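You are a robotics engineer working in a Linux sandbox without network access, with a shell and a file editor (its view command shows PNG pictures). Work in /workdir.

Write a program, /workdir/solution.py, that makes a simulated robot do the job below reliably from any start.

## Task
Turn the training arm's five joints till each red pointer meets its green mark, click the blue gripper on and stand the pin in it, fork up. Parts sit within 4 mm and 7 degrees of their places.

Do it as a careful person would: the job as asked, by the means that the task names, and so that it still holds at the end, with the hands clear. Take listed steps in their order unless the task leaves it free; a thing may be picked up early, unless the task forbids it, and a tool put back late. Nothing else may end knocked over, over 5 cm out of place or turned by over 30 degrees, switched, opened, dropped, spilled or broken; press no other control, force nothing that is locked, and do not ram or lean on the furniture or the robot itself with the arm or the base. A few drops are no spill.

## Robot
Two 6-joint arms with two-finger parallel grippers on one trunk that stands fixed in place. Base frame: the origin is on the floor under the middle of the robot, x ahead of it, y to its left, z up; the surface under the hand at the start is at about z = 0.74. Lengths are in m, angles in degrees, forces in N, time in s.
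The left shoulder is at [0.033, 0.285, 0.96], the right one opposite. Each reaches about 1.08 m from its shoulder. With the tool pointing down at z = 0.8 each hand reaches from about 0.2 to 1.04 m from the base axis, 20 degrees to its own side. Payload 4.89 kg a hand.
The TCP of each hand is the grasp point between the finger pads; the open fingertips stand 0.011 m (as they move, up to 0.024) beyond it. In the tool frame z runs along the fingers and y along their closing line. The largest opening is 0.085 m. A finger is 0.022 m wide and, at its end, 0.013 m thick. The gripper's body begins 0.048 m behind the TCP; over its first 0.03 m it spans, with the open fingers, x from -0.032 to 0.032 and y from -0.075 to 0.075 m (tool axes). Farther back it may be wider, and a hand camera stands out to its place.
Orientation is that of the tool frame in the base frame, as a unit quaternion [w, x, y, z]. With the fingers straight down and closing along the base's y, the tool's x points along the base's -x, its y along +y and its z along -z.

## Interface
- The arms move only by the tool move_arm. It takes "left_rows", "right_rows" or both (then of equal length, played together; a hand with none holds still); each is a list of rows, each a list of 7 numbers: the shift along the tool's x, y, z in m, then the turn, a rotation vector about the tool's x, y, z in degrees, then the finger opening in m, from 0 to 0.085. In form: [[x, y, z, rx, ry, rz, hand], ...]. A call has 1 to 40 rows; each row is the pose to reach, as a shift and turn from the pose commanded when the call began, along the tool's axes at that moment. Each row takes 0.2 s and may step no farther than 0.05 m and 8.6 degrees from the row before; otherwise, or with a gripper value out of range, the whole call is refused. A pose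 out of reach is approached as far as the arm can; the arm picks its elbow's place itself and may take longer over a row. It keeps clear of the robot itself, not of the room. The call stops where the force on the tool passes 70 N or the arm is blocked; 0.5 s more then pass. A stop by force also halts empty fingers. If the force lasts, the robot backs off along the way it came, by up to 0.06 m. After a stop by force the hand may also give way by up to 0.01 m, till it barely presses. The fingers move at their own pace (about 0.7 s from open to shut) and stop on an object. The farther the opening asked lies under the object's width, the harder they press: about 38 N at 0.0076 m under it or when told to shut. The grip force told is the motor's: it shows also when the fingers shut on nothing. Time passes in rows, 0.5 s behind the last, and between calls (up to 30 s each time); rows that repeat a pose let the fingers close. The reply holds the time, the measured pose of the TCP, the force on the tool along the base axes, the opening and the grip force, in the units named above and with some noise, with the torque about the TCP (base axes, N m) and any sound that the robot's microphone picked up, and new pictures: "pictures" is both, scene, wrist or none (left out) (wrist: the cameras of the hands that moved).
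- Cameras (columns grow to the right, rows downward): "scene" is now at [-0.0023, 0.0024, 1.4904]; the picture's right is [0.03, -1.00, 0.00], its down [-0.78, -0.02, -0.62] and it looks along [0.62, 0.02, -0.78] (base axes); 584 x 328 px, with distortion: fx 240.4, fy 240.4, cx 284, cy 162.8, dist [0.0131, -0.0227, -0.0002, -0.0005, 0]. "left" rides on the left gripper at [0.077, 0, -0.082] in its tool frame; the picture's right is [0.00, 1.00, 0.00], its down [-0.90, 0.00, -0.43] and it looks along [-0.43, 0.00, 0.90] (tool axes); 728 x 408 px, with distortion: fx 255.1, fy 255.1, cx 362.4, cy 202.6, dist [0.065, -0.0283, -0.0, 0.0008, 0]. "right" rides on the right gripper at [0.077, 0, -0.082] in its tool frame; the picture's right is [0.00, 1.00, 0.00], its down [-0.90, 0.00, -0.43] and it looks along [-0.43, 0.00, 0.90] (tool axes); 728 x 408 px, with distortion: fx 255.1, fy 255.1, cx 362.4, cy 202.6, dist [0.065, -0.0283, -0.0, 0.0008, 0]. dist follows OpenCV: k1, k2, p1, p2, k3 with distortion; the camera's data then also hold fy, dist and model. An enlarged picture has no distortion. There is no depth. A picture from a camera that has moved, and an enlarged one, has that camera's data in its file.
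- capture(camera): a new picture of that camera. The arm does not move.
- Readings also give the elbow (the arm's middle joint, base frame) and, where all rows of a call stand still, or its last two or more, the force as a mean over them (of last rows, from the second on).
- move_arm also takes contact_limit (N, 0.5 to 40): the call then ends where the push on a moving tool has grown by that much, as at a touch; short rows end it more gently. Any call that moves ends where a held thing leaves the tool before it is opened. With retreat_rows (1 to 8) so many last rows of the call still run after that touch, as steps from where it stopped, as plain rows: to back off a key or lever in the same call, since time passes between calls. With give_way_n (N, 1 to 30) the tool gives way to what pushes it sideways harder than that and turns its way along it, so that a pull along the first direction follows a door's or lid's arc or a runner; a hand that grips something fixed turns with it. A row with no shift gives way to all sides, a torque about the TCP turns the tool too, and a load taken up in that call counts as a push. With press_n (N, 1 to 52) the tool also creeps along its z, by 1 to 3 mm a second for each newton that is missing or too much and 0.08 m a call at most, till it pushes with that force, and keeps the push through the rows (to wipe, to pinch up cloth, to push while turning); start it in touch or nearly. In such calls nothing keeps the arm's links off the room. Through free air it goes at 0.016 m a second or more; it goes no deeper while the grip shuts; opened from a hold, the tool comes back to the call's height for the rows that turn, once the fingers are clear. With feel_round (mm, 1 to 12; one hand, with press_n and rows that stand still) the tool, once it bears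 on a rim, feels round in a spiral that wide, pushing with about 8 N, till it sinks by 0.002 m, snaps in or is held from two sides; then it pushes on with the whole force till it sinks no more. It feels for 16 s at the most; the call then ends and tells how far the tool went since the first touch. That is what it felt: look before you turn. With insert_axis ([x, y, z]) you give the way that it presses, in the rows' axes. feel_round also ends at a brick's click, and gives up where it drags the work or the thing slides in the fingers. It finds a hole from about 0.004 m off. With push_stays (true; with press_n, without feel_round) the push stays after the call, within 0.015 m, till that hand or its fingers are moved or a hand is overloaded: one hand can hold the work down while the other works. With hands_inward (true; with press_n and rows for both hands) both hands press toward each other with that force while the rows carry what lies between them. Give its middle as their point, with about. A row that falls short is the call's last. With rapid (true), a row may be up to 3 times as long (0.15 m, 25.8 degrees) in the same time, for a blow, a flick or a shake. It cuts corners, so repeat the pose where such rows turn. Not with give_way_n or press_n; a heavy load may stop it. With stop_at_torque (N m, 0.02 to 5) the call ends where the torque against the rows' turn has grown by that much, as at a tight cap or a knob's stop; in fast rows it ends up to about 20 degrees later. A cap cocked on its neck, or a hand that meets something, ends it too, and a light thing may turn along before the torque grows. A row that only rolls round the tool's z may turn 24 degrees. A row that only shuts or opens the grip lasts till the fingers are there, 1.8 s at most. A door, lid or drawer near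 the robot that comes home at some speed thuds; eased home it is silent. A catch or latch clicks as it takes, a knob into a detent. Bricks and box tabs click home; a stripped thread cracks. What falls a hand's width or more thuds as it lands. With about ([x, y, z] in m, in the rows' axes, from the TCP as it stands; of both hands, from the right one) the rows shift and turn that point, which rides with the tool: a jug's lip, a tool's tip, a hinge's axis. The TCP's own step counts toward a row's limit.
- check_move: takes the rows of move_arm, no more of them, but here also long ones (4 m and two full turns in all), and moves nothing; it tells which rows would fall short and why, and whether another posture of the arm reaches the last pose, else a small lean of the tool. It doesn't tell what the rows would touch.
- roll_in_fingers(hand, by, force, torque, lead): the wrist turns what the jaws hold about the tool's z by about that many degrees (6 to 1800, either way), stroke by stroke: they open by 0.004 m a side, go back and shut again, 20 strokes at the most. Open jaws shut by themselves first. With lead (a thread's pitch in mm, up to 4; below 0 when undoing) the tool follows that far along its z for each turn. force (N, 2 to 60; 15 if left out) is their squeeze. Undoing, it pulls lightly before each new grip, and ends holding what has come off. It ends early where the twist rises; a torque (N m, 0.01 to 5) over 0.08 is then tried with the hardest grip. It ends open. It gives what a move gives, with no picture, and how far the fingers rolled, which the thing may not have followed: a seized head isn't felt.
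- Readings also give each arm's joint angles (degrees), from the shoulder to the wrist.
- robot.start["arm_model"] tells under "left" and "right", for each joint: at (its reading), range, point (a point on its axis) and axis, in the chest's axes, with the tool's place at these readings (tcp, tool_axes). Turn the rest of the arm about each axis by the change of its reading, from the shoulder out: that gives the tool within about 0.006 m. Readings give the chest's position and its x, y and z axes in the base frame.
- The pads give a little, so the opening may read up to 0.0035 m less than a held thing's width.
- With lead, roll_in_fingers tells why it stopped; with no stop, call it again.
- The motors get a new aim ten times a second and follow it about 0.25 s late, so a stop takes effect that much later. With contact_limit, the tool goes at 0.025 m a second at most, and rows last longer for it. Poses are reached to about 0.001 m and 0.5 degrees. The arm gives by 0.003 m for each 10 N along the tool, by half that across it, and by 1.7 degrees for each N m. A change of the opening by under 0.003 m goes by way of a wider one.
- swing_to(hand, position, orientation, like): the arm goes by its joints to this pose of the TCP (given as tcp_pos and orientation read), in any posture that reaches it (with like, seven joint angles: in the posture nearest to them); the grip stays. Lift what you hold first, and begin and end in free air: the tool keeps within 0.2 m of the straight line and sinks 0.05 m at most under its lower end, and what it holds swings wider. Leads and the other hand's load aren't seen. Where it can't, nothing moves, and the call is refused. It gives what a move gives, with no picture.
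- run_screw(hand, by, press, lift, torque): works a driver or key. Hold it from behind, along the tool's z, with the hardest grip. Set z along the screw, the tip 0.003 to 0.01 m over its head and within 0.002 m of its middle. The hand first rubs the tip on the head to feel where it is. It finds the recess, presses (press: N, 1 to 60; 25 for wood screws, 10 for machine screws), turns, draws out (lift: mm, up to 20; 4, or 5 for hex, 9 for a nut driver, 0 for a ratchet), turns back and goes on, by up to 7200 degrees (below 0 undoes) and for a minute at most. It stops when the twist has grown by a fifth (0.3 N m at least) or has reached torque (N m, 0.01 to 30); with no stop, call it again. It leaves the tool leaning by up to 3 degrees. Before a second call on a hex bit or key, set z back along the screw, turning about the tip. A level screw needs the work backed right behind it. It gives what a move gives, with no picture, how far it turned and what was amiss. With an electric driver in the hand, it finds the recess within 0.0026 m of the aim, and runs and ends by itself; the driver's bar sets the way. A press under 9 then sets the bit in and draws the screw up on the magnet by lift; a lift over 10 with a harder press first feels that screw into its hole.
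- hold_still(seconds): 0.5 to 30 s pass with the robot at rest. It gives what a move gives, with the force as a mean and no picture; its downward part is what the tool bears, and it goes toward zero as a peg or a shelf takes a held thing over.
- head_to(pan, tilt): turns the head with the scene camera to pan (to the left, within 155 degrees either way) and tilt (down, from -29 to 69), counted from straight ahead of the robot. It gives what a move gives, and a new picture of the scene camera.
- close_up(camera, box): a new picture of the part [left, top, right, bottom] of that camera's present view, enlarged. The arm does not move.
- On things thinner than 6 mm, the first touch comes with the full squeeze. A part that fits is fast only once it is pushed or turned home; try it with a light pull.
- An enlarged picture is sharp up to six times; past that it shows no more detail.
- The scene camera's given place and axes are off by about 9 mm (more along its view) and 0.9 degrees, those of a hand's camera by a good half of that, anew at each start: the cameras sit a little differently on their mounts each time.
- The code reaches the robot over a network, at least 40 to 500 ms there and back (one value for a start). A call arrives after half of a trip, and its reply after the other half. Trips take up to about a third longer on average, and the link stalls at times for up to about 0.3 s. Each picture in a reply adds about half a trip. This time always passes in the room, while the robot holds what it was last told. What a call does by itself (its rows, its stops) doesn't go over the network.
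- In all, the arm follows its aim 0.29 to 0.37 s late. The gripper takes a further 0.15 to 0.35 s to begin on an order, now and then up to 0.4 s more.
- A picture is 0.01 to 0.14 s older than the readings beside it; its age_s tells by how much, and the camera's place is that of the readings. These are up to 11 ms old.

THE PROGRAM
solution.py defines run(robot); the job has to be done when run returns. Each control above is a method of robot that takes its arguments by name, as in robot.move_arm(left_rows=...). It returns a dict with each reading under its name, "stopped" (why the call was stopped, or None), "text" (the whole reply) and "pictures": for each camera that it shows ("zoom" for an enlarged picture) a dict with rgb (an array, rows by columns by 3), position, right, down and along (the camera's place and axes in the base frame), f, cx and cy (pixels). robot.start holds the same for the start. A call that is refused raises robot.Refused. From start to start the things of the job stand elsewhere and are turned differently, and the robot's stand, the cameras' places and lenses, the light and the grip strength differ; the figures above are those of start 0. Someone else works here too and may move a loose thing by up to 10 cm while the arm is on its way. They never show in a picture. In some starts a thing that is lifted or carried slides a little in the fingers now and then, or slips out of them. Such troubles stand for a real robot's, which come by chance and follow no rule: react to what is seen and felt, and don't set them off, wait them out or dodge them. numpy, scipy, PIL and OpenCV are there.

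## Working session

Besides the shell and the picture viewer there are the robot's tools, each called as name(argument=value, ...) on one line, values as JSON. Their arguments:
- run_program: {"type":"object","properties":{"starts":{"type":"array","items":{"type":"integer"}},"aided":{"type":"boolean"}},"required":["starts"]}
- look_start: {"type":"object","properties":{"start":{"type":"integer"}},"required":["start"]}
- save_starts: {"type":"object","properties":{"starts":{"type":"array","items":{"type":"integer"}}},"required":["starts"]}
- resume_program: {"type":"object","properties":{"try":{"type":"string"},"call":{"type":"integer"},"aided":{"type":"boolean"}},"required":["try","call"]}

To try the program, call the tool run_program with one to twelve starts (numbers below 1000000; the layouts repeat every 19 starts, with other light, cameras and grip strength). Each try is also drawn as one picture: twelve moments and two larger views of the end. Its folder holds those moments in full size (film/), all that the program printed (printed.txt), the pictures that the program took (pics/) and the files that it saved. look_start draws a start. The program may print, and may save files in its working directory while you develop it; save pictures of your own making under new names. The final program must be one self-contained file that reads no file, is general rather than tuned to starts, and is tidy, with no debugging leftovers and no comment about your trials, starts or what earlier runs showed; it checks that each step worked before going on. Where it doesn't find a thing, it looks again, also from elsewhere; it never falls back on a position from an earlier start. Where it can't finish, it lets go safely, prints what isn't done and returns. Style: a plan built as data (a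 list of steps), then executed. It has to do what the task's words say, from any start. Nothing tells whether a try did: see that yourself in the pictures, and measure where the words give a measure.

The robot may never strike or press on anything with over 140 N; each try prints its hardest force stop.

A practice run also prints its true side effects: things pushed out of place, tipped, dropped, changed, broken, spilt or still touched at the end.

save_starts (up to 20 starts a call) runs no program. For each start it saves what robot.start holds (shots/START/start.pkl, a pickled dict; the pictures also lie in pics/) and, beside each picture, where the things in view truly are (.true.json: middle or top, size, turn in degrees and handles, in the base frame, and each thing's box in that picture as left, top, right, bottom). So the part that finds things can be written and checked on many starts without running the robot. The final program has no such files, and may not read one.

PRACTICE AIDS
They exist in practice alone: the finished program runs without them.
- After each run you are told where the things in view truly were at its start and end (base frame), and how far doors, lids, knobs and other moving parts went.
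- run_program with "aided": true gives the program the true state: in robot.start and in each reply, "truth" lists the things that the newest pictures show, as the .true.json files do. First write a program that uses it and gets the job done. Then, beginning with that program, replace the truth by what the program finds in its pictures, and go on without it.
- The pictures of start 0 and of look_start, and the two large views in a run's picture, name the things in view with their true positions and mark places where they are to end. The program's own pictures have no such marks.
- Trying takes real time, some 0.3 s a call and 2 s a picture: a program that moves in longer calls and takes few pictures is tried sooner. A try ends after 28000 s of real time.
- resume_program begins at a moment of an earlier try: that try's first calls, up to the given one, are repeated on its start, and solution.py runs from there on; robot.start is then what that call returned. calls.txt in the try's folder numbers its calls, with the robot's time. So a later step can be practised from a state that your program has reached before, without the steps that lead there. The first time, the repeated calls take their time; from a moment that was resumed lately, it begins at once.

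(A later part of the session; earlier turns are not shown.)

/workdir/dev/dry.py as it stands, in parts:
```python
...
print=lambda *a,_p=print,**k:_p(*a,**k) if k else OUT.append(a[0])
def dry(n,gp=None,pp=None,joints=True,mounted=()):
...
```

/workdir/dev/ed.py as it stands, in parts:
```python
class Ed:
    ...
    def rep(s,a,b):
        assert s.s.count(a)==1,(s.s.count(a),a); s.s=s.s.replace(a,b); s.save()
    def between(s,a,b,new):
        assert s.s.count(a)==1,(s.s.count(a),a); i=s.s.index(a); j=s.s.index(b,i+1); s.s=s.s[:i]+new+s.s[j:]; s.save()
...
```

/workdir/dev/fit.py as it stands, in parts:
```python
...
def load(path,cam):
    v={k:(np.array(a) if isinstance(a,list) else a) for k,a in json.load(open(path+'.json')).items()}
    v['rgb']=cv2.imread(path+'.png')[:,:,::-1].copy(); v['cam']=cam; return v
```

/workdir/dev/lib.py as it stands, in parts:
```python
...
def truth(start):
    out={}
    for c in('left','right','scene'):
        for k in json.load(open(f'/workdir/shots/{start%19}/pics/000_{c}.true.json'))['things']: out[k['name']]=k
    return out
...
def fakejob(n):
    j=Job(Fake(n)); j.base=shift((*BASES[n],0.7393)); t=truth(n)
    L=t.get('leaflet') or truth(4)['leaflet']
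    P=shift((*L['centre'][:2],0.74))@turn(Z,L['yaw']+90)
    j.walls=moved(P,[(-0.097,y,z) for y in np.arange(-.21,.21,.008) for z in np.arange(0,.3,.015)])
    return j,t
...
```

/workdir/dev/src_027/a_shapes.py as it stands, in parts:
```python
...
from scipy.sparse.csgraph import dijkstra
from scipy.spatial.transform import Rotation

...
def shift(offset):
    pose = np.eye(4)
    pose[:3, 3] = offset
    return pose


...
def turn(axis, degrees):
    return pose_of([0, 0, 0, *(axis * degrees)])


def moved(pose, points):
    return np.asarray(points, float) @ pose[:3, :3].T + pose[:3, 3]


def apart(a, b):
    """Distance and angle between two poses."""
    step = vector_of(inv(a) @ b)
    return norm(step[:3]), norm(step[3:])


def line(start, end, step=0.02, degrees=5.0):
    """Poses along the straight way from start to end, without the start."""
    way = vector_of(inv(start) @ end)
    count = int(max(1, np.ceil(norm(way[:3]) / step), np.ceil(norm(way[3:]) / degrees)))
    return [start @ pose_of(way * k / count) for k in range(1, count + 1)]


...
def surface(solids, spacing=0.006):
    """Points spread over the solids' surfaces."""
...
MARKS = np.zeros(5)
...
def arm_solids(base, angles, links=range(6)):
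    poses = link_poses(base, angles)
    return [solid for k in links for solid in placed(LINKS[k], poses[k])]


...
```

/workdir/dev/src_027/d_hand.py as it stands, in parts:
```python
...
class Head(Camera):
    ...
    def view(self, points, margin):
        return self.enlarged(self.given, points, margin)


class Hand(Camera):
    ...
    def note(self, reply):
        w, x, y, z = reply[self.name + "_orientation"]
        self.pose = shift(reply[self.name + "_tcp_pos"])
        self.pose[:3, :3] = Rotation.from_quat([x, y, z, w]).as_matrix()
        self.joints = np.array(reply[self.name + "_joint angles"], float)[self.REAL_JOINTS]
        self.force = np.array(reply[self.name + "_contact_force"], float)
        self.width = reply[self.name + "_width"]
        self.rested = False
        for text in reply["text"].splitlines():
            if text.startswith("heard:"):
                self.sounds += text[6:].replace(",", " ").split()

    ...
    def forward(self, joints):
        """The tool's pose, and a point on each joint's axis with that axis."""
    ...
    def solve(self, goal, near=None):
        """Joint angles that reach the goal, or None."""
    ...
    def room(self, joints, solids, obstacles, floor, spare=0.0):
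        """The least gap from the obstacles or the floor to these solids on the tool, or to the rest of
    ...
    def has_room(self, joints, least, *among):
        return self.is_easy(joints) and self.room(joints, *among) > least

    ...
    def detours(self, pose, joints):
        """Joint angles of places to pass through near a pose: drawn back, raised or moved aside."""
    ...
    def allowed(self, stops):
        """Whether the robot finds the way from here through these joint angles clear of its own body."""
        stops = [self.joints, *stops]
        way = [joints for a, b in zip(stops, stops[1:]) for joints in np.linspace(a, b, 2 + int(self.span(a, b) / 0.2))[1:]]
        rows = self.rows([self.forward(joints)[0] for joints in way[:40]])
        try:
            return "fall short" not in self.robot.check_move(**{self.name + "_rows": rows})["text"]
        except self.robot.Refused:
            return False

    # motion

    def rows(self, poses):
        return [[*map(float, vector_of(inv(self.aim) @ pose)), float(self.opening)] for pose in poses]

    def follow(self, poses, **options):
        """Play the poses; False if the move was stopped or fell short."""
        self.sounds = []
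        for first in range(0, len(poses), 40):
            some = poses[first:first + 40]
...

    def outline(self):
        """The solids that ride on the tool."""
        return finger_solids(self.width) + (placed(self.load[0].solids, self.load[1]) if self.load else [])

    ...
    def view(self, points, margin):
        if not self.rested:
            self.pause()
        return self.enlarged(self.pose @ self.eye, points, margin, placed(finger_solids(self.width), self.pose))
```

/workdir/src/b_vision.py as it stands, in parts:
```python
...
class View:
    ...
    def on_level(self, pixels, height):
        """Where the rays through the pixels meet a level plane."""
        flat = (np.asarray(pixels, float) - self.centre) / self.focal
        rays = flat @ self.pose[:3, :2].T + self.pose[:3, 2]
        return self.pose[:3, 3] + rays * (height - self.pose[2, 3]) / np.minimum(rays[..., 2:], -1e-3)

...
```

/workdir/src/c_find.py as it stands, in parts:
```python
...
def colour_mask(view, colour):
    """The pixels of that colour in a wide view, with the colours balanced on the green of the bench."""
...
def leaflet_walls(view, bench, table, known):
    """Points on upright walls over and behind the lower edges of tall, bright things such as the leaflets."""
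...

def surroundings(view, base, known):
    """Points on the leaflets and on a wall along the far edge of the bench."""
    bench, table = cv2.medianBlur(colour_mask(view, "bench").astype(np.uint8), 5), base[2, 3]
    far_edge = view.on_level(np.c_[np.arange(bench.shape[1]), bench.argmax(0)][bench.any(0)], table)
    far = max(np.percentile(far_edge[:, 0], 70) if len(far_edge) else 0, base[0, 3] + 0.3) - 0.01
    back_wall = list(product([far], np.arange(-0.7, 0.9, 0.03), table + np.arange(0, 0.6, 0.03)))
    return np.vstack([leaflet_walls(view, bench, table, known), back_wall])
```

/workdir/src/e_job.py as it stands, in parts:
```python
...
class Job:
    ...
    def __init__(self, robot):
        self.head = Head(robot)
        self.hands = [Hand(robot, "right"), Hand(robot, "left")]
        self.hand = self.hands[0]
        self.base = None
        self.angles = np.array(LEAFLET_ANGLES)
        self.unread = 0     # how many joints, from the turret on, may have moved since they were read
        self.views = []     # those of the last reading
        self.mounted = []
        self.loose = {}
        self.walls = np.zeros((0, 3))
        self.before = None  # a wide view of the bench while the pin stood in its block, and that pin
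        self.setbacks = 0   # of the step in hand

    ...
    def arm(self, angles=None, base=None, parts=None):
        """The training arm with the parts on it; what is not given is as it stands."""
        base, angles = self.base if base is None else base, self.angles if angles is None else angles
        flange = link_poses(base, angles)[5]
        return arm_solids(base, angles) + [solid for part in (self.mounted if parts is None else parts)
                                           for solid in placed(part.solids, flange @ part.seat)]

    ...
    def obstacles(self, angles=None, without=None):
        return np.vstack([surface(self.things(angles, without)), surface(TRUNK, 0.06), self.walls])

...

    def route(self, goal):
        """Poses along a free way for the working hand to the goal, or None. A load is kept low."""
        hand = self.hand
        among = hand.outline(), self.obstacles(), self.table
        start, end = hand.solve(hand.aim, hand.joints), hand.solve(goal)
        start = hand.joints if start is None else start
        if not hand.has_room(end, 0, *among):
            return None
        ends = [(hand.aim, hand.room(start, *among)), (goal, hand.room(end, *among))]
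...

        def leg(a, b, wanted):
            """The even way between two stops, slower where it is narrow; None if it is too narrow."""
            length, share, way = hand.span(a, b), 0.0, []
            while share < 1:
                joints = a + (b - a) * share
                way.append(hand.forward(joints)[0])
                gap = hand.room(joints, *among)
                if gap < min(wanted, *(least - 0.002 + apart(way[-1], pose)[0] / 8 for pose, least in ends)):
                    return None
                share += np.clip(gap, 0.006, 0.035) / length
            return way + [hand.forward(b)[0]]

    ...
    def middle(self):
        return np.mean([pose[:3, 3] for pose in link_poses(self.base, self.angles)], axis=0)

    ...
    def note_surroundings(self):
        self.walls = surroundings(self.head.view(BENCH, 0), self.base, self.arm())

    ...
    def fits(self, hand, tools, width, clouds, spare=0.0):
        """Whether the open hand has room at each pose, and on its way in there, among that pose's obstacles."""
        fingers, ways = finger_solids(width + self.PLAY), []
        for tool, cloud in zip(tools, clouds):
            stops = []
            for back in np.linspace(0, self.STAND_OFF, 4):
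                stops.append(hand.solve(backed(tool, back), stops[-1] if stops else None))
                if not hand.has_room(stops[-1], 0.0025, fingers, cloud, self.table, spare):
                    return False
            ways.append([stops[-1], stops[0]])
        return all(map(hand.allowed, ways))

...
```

```bash
cd /workdir && f(){ sed -n "/$2/,/$3/p" runs/$1/log.txt | grep -v '^near seat\|^match 3\|^   at\|seat \[' | sed 's/  */ /g; s/\[ /[/g' | cut -c1-115 | head -$4; echo; }; f 029_start14 'DROP blue gripper 10 of 33' 'DROP blue gripper 10 of 45' 40;  f 029_start16 'DROP blue gripper 23' 'snap' 50
```

```text
DROP blue gripper 10 of 33 at [-156.98 -129.58 209.51]
 heard ['heard: thud']
 RECOVER 0
== 20 read the joints t 443.8 cpu 54 call 243
angles [0.09 -0.45 0.13 0.27 0.54] offset 0.8 support [0.63 0.75 0.64 0.88 0.77 0.9 ] 1 20 21
== 21 click the blue gripper on t 449.2 cpu 57 call 249
match 5 15 [511.55 -80.35 738.79 0. 0. 69.91] 0.24 23
match 5 15 [932.03 -389.17 738.79 0. 0. 154.78] 0.31 24
match 5 15 [322.73 437.16 738.79 0. 0. 61.71] 0.27 25
match 5 120 [529.35 -87.79 750.99 56.29 -86.46 -86.46] 0.74 26
FOUND blue gripper [512.3 -80.2 751. ] axis [-0.91 0.4 0. ] true [0.512, -0.08, 0.752] t 483.5
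match 5 1 [530.59 -87.63 750.99 56.11 -86.67 -86.67] 0.81 27
match 5 15 [530.59 -87.61 750.99 56.12 -86.66 -86.66] 0.80 28
again [513.3 -80. 751. ] axis [-0.91 0.41 -0.08]
match 5 1 [530.29 -87.62 752.51 58.46 -90.96 -83.66] 0.70 29
match 5 15 [530.3 -87.62 752.51 58.47 -90.95 -83.66] 0.70 30
again [513.1 -79.9 750.5] axis [-0.91 0.42 -0.05]
PRINT While trying to click the blue gripper on: there is no room to grip the blue gripper.
 RECOVER 0
== 22 read the joints t 567.7 cpu 120 call 289
angles [-0. -0.51 0.26 0.2 0.57] offset 0.7 support [0.61 0.73 0.59 0.89 0.75 0.89] 1 31 32
== 23 click the blue gripper on t 584.2 cpu 124 call 296
match 5 15 [511.56 -80.38 738.79 0. 0. 70.01] 0.24 34
match 5 15 [932.03 -389.21 738.79 0. 0. 154.83] 0.31 35
match 5 15 [322.99 437.5 738.79 0. 0. 61.81] 0.27 36
match 5 120 [529.83 -87.71 750.99 56.38 -86.36 -86.36] 0.73 37
FOUND blue gripper [512.8 -80.2 751. ] axis [-0.92 0.4 0. ] true [0.512, -0.08, 0.752] t 617.1
match 5 1 [530.08 -87.6 750.99 56.16 -86.61 -86.61] 0.86 38
match 5 15 [530.07 -87.61 750.99 56.15 -86.62 -86.62] 0.86 39
again [512.6 -80. 751.5] axis [-0.91 0.41 0.01]
grip right tilt 60 w 0.042 0.0419 F [-0.3 -1.6 0.5] [44. 52. 119. 204. 143. -128.]
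DROP blue gripper 10 of 45 at [-139.27 -72.14 101.99]

DROP blue gripper 23 of 45 at [-204.82 -47.83 56.77]
 RECOVER 0
== 20 read the joints t 566.3 cpu 109 call 332
angles [-0.23 -0.1 0.22 0.14 0.33] offset 0.8 support [0.89 0.9 0.77 0.87 0.85 0.86] 1 30 31
== 21 click the blue gripper on t 575.1 cpu 111 call 338
match 5 15 [331.89 -72.61 739.88 0. 0. 155.6 ] 0.31 34
match 5 15 [802.1 -294.38 739.88 0. 0. 154.61] 0.28 35
match 5 15 [255.55 -361.94 739.88 0. 0. 144.58] 0.16 36
match 5 15 [258.37 366.25 739.88 0. 0. 44.84] 0.14 37
match 5 120 [325.99 -82.69 760.58 -49.06 79.97 49.06] 0.89 38
FOUND blue gripper [334.4 -66.1 760.6] axis [0.45 0.89 0. ] true [0.335, -0.067, 0.761] t 610.6
match 5 1 [326.29 -83.42 760.58 -49.24 79.89 49.24] 0.90 39
match 5 15 [326.36 -83.44 760.58 -49.38 79.83 49.38] 0.91 40
again [334.8 -66.3 760.4] axis [0.45 0.89 -0. ]
PRINT While trying to click the blue gripper on: there is no room to grip the blue gripper.
 RECOVER 0
== 22 read the joints t 747.7 cpu 168 call 638
angles [-0.13 0.05 0.03 0.26 0.2 ] offset 1.0 support [0.85 0.71 0.76 0.88 0.85 0.89] 1 41 42
== 23 click the blue gripper on t 758.9 cpu 170 call 644
match 5 15 [332.28 -72.67 739.08 0. 0. 155.55] 0.32 45
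match 5 15 [801.1 -295.47 739.08 0. 0. 142.53] 0.35 46
match 5 15 [247.88 -354.24 739.08 0. 0. 58.66] 0.18 47
match 5 15 [253.51 361.13 739.08 0. 0. 46.63] 0.16 48
match 5 120 [326.19 -82.71 759.78 -48.93 80.02 48.93] 0.89 49
FOUND blue gripper [334.7 -66.1 759.8] axis [0.46 0.89 0. ] true [0.335, -0.067, 0.761] t 793.2
match 5 1 [325.98 -84.05 759.78 -49.37 79.84 49.37] 0.91 50
match 5 15 [326.18 -84.18 759.78 -49.79 79.66 49.79] 0.91 51
again [334.7 -66.4 760.4] axis [0.45 0.89 -0. ]
grip right tilt 15 w 0.0248 0.0249 F [0.3 0.6 -0.5] [38. 23. 123. 132. 96. 155.]
PRINT While trying to click the blue gripper on: there is no room to bring the blue gripper where it should go.
 RECOVER 1
== 24 read the joints t 902.8 cpu 211 call 835
angles [-0.16 -0.02 0.11 0.27 0.18] offset 1.0 support [0.9 0.75 0.8 0.9 0.84 0.89] 1 52 53
== 25 click the blue gripper on t 912.0 cpu 214 call 840
sight held [-0.38 -0.12 -0.69 0.03 -0. -0.03] support 0.85 w 0.0249 54
sight held [-0.28 -0.07 -0.48 0.03 -0. -0.03] support 0.78 w 0.0249 55
sight held [0.07 -0.27 0.14 0.05 0.01 -0.02] support 0.79 w 0.0249 56
 heard ['heard: snap']
```

```bash
cd /workdir && export OMP_NUM_THREADS=1 && cat dev/dry.py; python3 - <<'EOF'
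exec(open('/workdir/dev/ed.py').read())
e=Ed('src/a_shapes.py')
e.rep('from scipy.spatial.transform','from scipy.spatial import KDTree\nfrom scipy.spatial.transform')
e=Ed('src/c_find.py')
s=open('src/c_find.py').read()
s=s[:s.index('def surroundings(')]+'''def surroundings(view, base, known):
    """Points on the leaflets and on a wall along the far edge of the bench, and the x of its near edge."""
    bench, (x, _, table) = cv2.medianBlur(colour_mask(view, "bench").astype(np.uint8), 5), base[:3, 3]

    def edge(rows, percentile):
        pixels = np.c_[np.arange(len(rows)), rows][bench.any(0)]
        return np.percentile(view.on_level(pixels, table)[:, 0], percentile) if len(pixels) else x

    far = max(edge(bench.argmax(0), 70), x + 0.3) - 0.01
    near = np.clip(edge(len(bench) - bench[::-1].argmax(0), 40), x - 0.4, x - 0.2)
    back_wall = list(product([far], np.arange(-0.7, 0.9, 0.03), table + np.arange(0, 0.6, 0.03)))
    return np.vstack([leaflet_walls(view, bench, table, known), back_wall]), near

'''
open('src/c_find.py','w').write(s)
e=Ed('src/e_job.py')
e.rep('self.walls = surroundings(','self.walls, self.edge = surroundings(')
e.rep('''        self.walls = np.zeros((0, 3))
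''','''        self.walls = np.zeros((0, 3))
        self.edge = 0.0     # the x of the bench's near edge
''')
e.between('    def route(self','        def leg(','''    def low_stops(self, goal):
        """Tool poses from which to come up to the goal from any side, with the load low until it is near."""
        hand = self.hand
        target = hand.load_at(goal)
        for bearing, (radius, drop) in product(range(0, 360, 45), (
                (0.05, -0.005), (0.08, 0.04), (0.12, 0.1), (0.12, 1), (0.17, 1))):
            place = target + moved(turn(Z, bearing), (radius, 0, 0))
            place[2] = max(target[2] - drop, self.table + 0.065)
            for tool in (goal, hand.aim) if drop > 0.05 else (goal,):
                yield shift(place - hand.load_at(tool)) @ tool

    def hazards(self, tools):
        """For the straight way between any two tool poses, how much a fall of the load on it would matter:
        more from higher up, onto the training arm, or near the edge of the bench."""
        places = np.array([self.hand.load_at(tool) for tool in tools])
        ways = np.linspace(places[:, None], places, 9)
        over_arm = KDTree(surface(self.arm())[:, :2]).query(ways[..., :2])[0] < 0.02
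        near_edge = np.exp(np.minimum((self.edge - ways[..., 0]) / 0.05, 2))
        harm = (0.002 + (ways[..., 2] - self.table) ** 2) * (1 + 3 * over_arm + 4 * near_edge)
        turns = np.einsum("aij,bij->ab", tools[:, :3, :3], tools[:, :3, :3]).clip(-1, 3)
        return harm.mean(0) * np.maximum(norm(ways[-1] - ways[0], axis=2), 0.29 * np.arccos((turns - 1) / 2))

    def route(self, goal):
        """Poses along a free way for the working hand to the goal, or None."""
        hand = self.hand
        among = hand.outline(), self.obstacles(), self.table
        start, end = hand.solve(hand.aim, hand.joints), hand.solve(goal)
        start = hand.joints if start is None else start
        if not hand.has_room(end, 0, *among):
            return None
        ends = [(hand.aim, hand.room(start, *among)), (goal, hand.room(end, *among))]
        vias = hand.detours(hand.aim, start) + hand.detours(goal, end)
        vias += [hand.solve(tool, end) for tool in self.low_stops(goal)] if hand.load else []
        stops = np.array([start, end] + [via for via in vias if hand.has_room(via, 0, *among)])
        tolls = 5 + (20000 * self.hazards(np.array([hand.forward(stop)[0] for stop in stops])) if hand.load else 0)

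''')
e=Ed('src/d_hand.py')
e.rep('''    def outline(self):''','''    def load_at(self, tool):
        """Where the middle of the load is with the tool at that pose."""
        return self.load[0].middle(tool @ self.load[1])

    def outline(self):''')
e.rep('''        stops = [self.joints, *stops]
        way =''','''        if any(np.abs(stops[-1] - joints).max() < 5 for joints in self.barred if len(stops) == 2):
            return False
        stops = [self.joints, *stops]
        way =''')
EOF
```

```text
"""Dry run of the planner: no robot, perfect sight."""
exec(open('dev/lib.py').read())
import time
OUT=[];BASE=[0]
def follow(h,poses,**k):
    for a,b in zip([h.aim]+list(poses),poses):
        d,an=apart(a,b); assert d<0.05 and an<8.6,(d,an)
    for p in list(poses[::5])+[poses[-1]]:
        q=h.solve(p,h.joints); assert q is not None; h.joints=q
    if h.load and len(poses)>3:
        P=np.array([h.load[0].middle(p@h.load[1]) for p in poses])
        if P[:,2].max()>0.9 and np.ptp(P,axis=0).max()>0.08: OUT.append('[z%.2f x%.2f]'%(P[:,2].max()-0.74,P[:,0].min()-BASE[0][0]))
    h.aim=h.pose=poses[-1]; h.rowcount=getattr(h,'rowcount',0)+len(poses); return True
Hand.allowed=lambda *a:True
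Hand.follow=follow; Hand.pause=lambda h,*a:None; Hand.view=lambda h,*a:None; Head.view=Hand.view; Head.face=lambda *a:None
def setf(h,o): h.opening=o; h.width=o if o>0 else h.expect
Hand.set_fingers=setf
_ci=Job.close_in
def ci(j,tool,w):
    j.hand.expect=w; OUT.append(f"{j.hand.name[0]}{tilt_of(tool):.0f}/{w*1000:.0f}"); return _ci(j,tool,w)
Job.close_in=ci
Job.felt_angles=lambda j,l,h,g:g
Job.fit_arm=lambda j,c,*a,**k:(j.base,j.angles,c.mount)
Job.confirm_angles=Job.sits=Job.shows=lambda *a:True
Job.look_at_load=lambda *a:True
Job.look_again=lambda j,part,pose,v:pose
def insert(j):
    h=j.hand; part=h.load[0]; seat=j.bring(j.seats(part),part.depth+0.02); h.follow(line(h.aim,h.carrying(seat))); OUT.append('>%.0f|'%tilt_of(h.aim))
    j.let_go(); j.mounted.append(part); j.unread=5
Job.insert=insert
_sb=Job.stand_before
def sb(j,*a):
    r=_sb(j,*a)
    if not r: OUT.append('NOVIEW%s'%(a[1:],))
    return r
Job.stand_before=sb
print=lambda *a,_p=print,**k:_p(*a,**k) if k else OUT.append(a[0])
def dry(n,gp=None,pp=None,joints=True,mounted=()):
    j,t=fakejob(n); BASE[0]=BASES[n]; OUT.clear(); t0=time.time()
    P={GRIPPER.name:gp if gp is not None else shift((*t['blue gripper']['centre'][:2],0.7393))@turn(Z,t['blue gripper']['yaw']),
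       PIN.name:pp if pp is not None else shift((*t['sample clevis pin']['centre'][:2],0.7433))@turn(Z,t['sample clevis pin']['yaw'])}
    def find(part):
        j.park(); j.loose['block']=placed(BLOCK,shift((*t['sample clevis pin']['centre'][:2],0.7393))@turn(Z,t['sample clevis pin']['yaw']-24))
        if part is GRIPPER: j.loose[PIN.name]=placed(PIN.solids,P[PIN.name])
        j.loose[part.name]=placed(part.solids,P[part.name])
        return P[part.name]
    j.find=find
    lg=j.let_go
    def let_go():
        if j.hand.load:
            P[j.hand.load[0].name]=q=shift(0.002*Z)@j.hand.pose@j.hand.load[1]
            if q[2,3]<0.8: OUT.append('ASIDE%s%.0f'%(q[:2,3].round(2),q[2,2]))
        lg()
    j.let_go=let_go
    j.clear_view(); j.use(j.hands[0]); j.park()
    if not joints: j.angles=MARKS.copy(); j.mounted=list(mounted)
    left=execute([s for s in PLAN[3:] if joints or s.check],j)
    return not left,' '.join(OUT)+f' rows {sum(getattr(h,"rowcount",0) for h in j.hands)} {time.time()-t0:.0f}s'
if __name__=='__main__':
    for n in map(int,sys.argv[1:]): print(n,*dry(n),flush=True)
```

```bash
cd /workdir && export OMP_NUM_THREADS=1 && python3 - <<'EOF'
exec(open('/workdir/dev/ed.py').read())
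e=Ed('src/d_hand.py')
e.rep('''        if any(np.abs(stops[-1] - joints).max() < 5 for joints in self.barred if len(stops) == 2):
            return False
''','')
e.rep('''    # motion
''','''    def may_reach(self, stops):
        """The same, without asking again about much the same posture until the arm has moved."""
        if any(np.abs(stops[-1] - joints).max() < 4 for joints in self.barred):
            return False
        if self.allowed(stops):
            return True
        self.barred.append(stops[-1])
        return False

    # motion
''')
e.rep('''        self.rested = False
''','''        self.rested, self.barred = False, []
''')
e=Ed('src/e_job.py')
e.rep('all(map(hand.allowed, ways))','all(map(hand.may_reach, ways))')
e=Ed('dev/lib.py')
e.rep("t=truth(n)\n","t=truth(n); j.edge=j.base[0,3]-0.25\n")
e=Ed('dev/dry.py')
e.rep("""OUT.append('[z%.2f x%.2f]'%(P[:,2].max()-0.74,P[:,0].min()-BASE[0][0]))""","""OUT.append('[%d rows, %d high, z%.2f x%.2f]'%(len(P),(P[:,2]>0.89).sum(),P[:,2].max()-0.74,P[:,0].min()-BASE[0][0])); PATHS.append(P-(*BASE[0],0.74))""")
e.rep("OUT=[];","OUT=[];PATHS=[];")
e.rep("""print(n,*dry(n),flush=True)""","""PATHS.clear(); print(n,*dry(n),flush=True); pickle.dump(PATHS,open(f'/tmp/paths_{n}.pkl','wb'))""")
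EOF
cat > dev/plotpaths.py <<'EOF'
exec(open('/workdir/dev/lib.py').read())
top=np.full((600,600,3),255,np.uint8); side=top.copy(); front=top.copy()
T=lambda P:np.c_[300-P[:,1]*900,350-P[:,0]*900].astype(np.int32)
S=lambda P:np.c_[300-P[:,1]*900,500-P[:,2]*1200].astype(np.int32)
A=surface(arm_solids(np.eye(4),MARKS),0.004)
for im,f in((top,T),(side,S)):
    for p in f(A): cv2.circle(im,tuple(map(int,p)),1,(170,170,170),-1)
cv2.line(top,(0,575),(600,575),(0,0,0))
for n in sys.argv[1:]:
    for P in pickle.load(open(f'/tmp/paths_{n}.pkl','rb')):
        col=(200,0,0) if P[-1,2]<0.26 else (0,0,200)
        for im,f in((top,T),(side,S)): cv2.polylines(im,[f(P)],False,col,1,cv2.LINE_AA)
        for p,q in zip(T(P),P):
            if q[2]>0.15: cv2.circle(top,tuple(map(int,p)),2,col,-1)
cv2.imwrite('/tmp/a.png',np.hstack([top,side]))
EOF
time (seq 0 18 | timeout 560 xargs -P 2 -n 1 python3 dev/dry.py | sed 's/^\([0-9]* [A-Za-z]*\).*\( [rl][0-9]*\/[0-9]* \[.*\[.*\)/\1\2/' | cut -c1-170); python3 dev/plotpaths.py $(seq 0 18)
```

```text
1 True r15/42 [34 rows, 8 high, z0.25 x-0.12] >15| r0/18 [20 rows, 9 high, z0.29 x-0.12] >0| rows 915 17s
0 True r0/25 [26 rows, 8 high, z0.25 x-0.20] >0| r15/18 [14 rows, 11 high, z0.29 x-0.17] >15| rows 917 21s
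2 True r30/42 [26 rows, 8 high, z0.25 x-0.12] >30| r0/18 [14 rows, 11 high, z0.29 x-0.12] >0| rows 933 18s
3 True r15/42 [31 rows, 8 high, z0.25 x-0.20] >15| l0/18 [15 rows, 11 high, z0.29 x-0.12] >0| rows 923 19s
4 True r0/25 [34 rows, 8 high, z0.25 x-0.20] >0| NOVIEW(0.27, 20, 8) l0/18 [14 rows, 10 high, z0.29 x-0.12] >0| rows 971 18s
5 True r30/42 [32 rows, 28 high, z0.27 x-0.12] >30| l0/18 [18 rows, 9 high, z0.29 x-0.14] >0| rows 968 33s
6 True r0/25 [39 rows, 9 high, z0.25 x-0.20] >0| r0/18 [12 rows, 9 high, z0.29 x-0.12] >0| rows 944 37s
7 True r15/25 [39 rows, 10 high, z0.25 x-0.24] >15| r0/18 [18 rows, 9 high, z0.29 x-0.15] >0| rows 909 19s
8 True r15/42 [19 rows, 9 high, z0.25 x-0.17] >15| NOVIEW(0.27, 20, 8) l0/18 [21 rows, 9 high, z0.29 x-0.12] >0| rows 929 19s
9 True r0/42 [23 rows, 9 high, z0.25 x-0.20] >0| r0/18 [17 rows, 10 high, z0.29 x-0.12] >0| rows 911 19s
11 True r0/25 [35 rows, 8 high, z0.25 x-0.24] >0| r0/18 [16 rows, 9 high, z0.29 x-0.12] >0| rows 891 21s
10 True r0/25 [54 rows, 25 high, z0.26 x-0.12] >0| r0/18 [13 rows, 10 high, z0.29 x-0.12] >0| rows 889 31s
12 True r0/25 [43 rows, 8 high, z0.25 x-0.24] >0| l0/18 [17 rows, 10 high, z0.29 x-0.12] >0| rows 948 22s
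13 True r30/25 [24 rows, 11 high, z0.25 x-0.20] >30| r0/18 [16 rows, 9 high, z0.29 x-0.12] >0| rows 931 23s
14 True r15/42 [33 rows, 9 high, z0.25 x-0.20] >15| r0/18 [15 rows, 12 high, z0.29 x-0.12] >0| rows 912 19s
15 True l30/42 [14 rows, 10 high, z0.25 x-0.18] >30| l0/18 [16 rows, 11 high, z0.29 x-0.12] >0| rows 939 20s
16 True r15/42 [14 rows, 10 high, z0.25 x-0.18] >15| r0/18 [17 rows, 10 high, z0.29 x-0.12] >0| rows 877 18s
17 True r0/25 [26 rows, 8 high, z0.25 x-0.20] >0| r0/18 [24 rows, 9 high, z0.29 x-0.12] >0| rows 895 22s
18 True r30/42 [33 rows, 11 high, z0.25 x-0.20] >30| r0/18 [16 rows, 9 high, z0.29 x-0.12] >0| rows 895 22s
real	3m39.927s
user	7m4.630s
sys	0m1.508s
```

View /tmp/a.png

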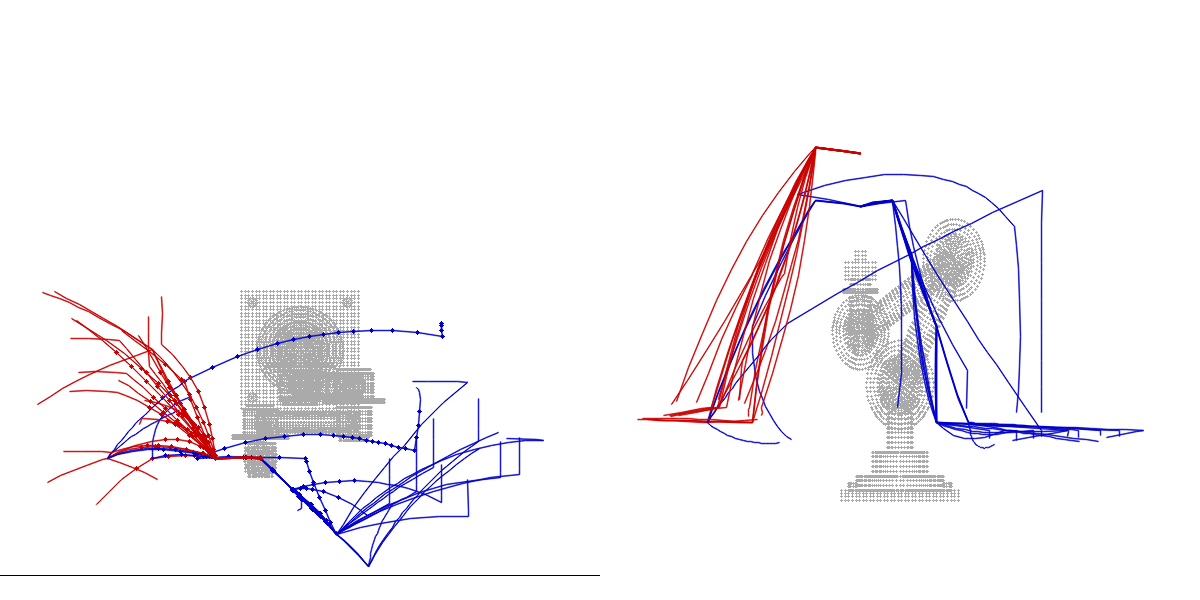

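```bash
cd /workdir && export OMP_NUM_THREADS=1 && python3 - <<'EOF'
exec(open('/workdir/dev/ed.py').read())
e=Ed('src/e_job.py')
e.between('    def low_stops(self','    def route(self','''    def low_stops(self, goal):
        """Tool poses from which to come up to the goal from any side, with the load low until it is near."""
        hand = self.hand
        target = hand.load_at(goal)
        for bearing, (radius, drop) in product(range(0, 360, 30), (
                (0.05, -0.005), (0.1, 0.08), (0.1, 1), (0.14, 1), (0.27, 1))):
            place = target + moved(turn(Z, bearing), (radius, 0, 0))
            place[2] = max(target[2] - drop, self.table + 0.06)
            for tool in (goal, hand.aim) if drop == 1 and apart(goal, hand.aim)[1] > 20 else (goal,):
                yield shift(place - hand.load_at(tool)) @ tool

    def hazards(self, tools):
        """For the straight way between any two tool poses, its length times the odds that a load
        that falls there is lost: they grow with height, over the training arm and near the bench's edge."""
        places = np.array([self.hand.load_at(tool) for tool in tools])
        ways = np.linspace(places[:, None], places, 11)
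        height = np.maximum(ways[..., 2] - self.table, 0)
        over_arm = KDTree(surface(self.arm())[:, :2]).query(ways[..., :2], distance_upper_bound=0.02)[0] < 1
        over_edge = 0.5 * np.exp(np.minimum((self.edge - ways[..., 0]) / (0.015 + 0.2 * height), 0.7))
        odds = 0.02 + height * (0.2 + 1.6 * over_arm) + over_edge
        turns = np.arccos(np.clip((np.einsum("aij,bij->ab", tools[:, :3, :3], tools[:, :3, :3]) - 1) / 2, -1, 1))
        return odds.mean(0) * np.maximum(norm(ways[-1] - ways[0], axis=2), 0.29 * turns)

''')
e.rep('20000 * self.hazards','5000 * self.hazards')
EOF
time (seq 0 18 | timeout 570 xargs -P 2 -n 1 python3 dev/dry.py | sed 's/^\([0-9]* [A-Za-z]*\).*\( [rl][0-9]*\/[0-9]* \[.*\[.*\)/\1\2/' | cut -c1-170); python3 dev/plotpaths.py $(seq 0 18)
```

```text
1 True r15/42 [39 rows, 10 high, z0.25 x-0.12] >15| r0/18 [16 rows, 12 high, z0.29 x-0.12] >0| rows 916 24s
0 True r0/25 [22 rows, 19 high, z0.26 x-0.15] >0| r15/18 [16 rows, 12 high, z0.29 x-0.17] >15| rows 915 28s
2 True r30/42 [23 rows, 15 high, z0.25 x-0.12] >30| r0/18 [14 rows, 11 high, z0.29 x-0.12] >0| rows 930 27s
3 True r15/42 [32 rows, 11 high, z0.25 x-0.19] >15| l0/18 [15 rows, 11 high, z0.29 x-0.12] >0| rows 924 28s
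4 True r0/25 [35 rows, 11 high, z0.25 x-0.21] >0| NOVIEW(0.27, 20, 8) l0/18 [14 rows, 10 high, z0.29 x-0.12] >0| rows 972 31s
5 True r30/42 [57 rows, 41 high, z0.26 x-0.12] >30| l0/18 [16 rows, 8 high, z0.29 x-0.15] >0| rows 991 39s
7 True r15/25 [30 rows, 22 high, z0.25 x-0.19] >15| r0/18 [16 rows, 12 high, z0.29 x-0.15] >0| rows 898 29s
6 True r0/25 [29 rows, 26 high, z0.26 x-0.15] >0| r0/18 [12 rows, 9 high, z0.29 x-0.12] >0| rows 934 50s
8 True r15/42 [20 rows, 10 high, z0.25 x-0.17] >15| NOVIEW(0.27, 20, 8) l0/18 [15 rows, 11 high, z0.29 x-0.12] >0| rows 924 19s
9 True r0/42 [20 rows, 16 high, z0.26 x-0.15] >0| r0/18 [13 rows, 10 high, z0.29 x-0.12] >0| rows 904 19s
10 True r0/25 [47 rows, 29 high, z0.25 x-0.12] >0| r0/18 [13 rows, 10 high, z0.29 x-0.12] >0| rows 882 37s
11 True r0/25 [33 rows, 30 high, z0.26 x-0.15] >0| r0/18 [13 rows, 10 high, z0.29 x-0.12] >0| rows 886 39s
13 True r30/25 [21 rows, 14 high, z0.25 x-0.17] >30| r0/18 [16 rows, 12 high, z0.29 x-0.12] >0| rows 928 23s
12 True r0/25 [63 rows, 8 high, z0.25 x-0.24] >0| l0/18 [13 rows, 10 high, z0.29 x-0.12] >0| rows 964 46s
14 True r15/42 [42 rows, 12 high, z0.25 x-0.17] >15| r0/18 [13 rows, 10 high, z0.29 x-0.12] >0| rows 919 19s
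15 True l30/42 [13 rows, 10 high, z0.25 x-0.18] >30| l0/18 [17 rows, 13 high, z0.29 x-0.12] >0| rows 939 20s
16 True r15/42 [16 rows, 12 high, z0.25 x-0.18] >15| r0/18 [14 rows, 11 high, z0.29 x-0.12] >0| rows 876 18s
17 True r0/25 [24 rows, 20 high, z0.26 x-0.15] >0| r0/18 [15 rows, 12 high, z0.29 x-0.12] >0| rows 884 26s
18 True r30/42 [31 rows, 10 high, z0.25 x-0.17] >30| r0/18 [15 rows, 12 high, z0.29 x-0.12] >0| rows 892 22s
real	4m39.900s
user	9m9.682s
sys	0m1.678s
```

View /tmp/a.png

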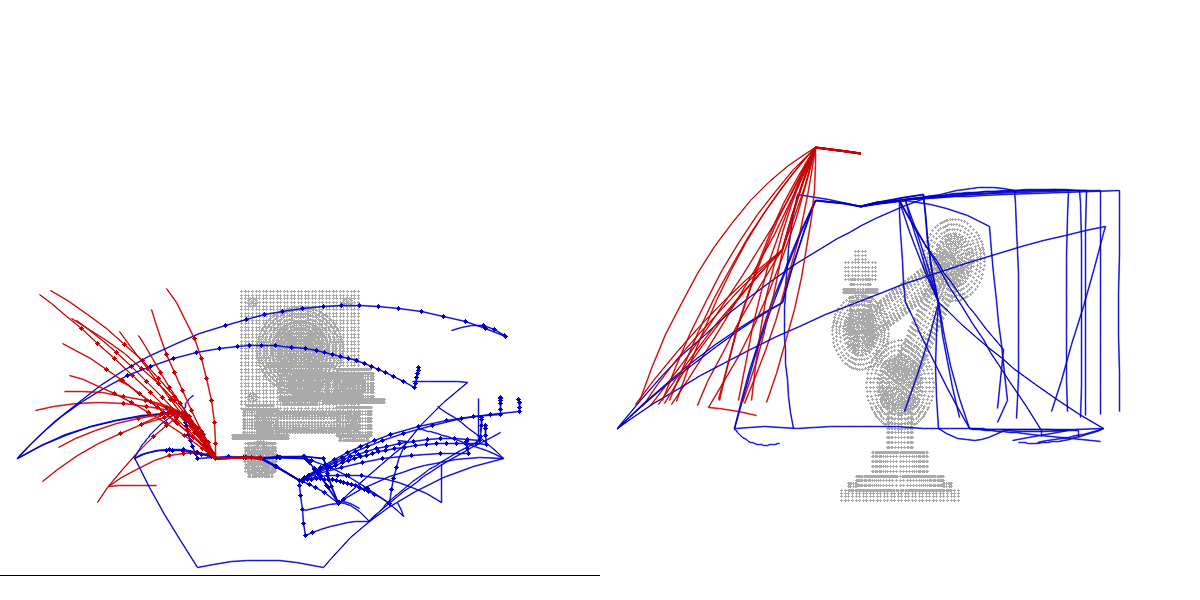

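```bash
cd /workdir && ls && ls dev && wc -l src/*.py && cat build.sh
```

```text
build.sh
dev
pics
runs
shots
solution.py
src
start0
tab.py
base.py
drops.py
dry.py
drydrop.py
e1.py
e2.py
e3.py
e4.py
e5.py
e6.py
e7.py
e8.py
early.py
ed.py
fit.py
g2.py
g3.py
geo.py
grset.pkl
heldcases.py
hook.py
kin.py
lg.sh
lib.py
mkgr.py
mkpins.py
mont.py
pins.py
pinset.pkl
plotpaths.py
resume.py
src_020
src_022
src_027
st.py
sup.py
t1.py
t10.py
t11.py
t2.py
t3.py
t4.py
t5.py
t6.py
t7.py
t8.py
t9.py
x.pkl
  288 src/a_shapes.py
  235 src/b_vision.py
  192 src/c_find.py
  252 src/d_hand.py
  812 src/e_job.py
 1779 total
#!/bin/sh
cd /workdir
cat src/*.py "$@" > solution.py
python3 -c "import ast;ast.parse(open('solution.py').read())" && wc -l solution.py
```

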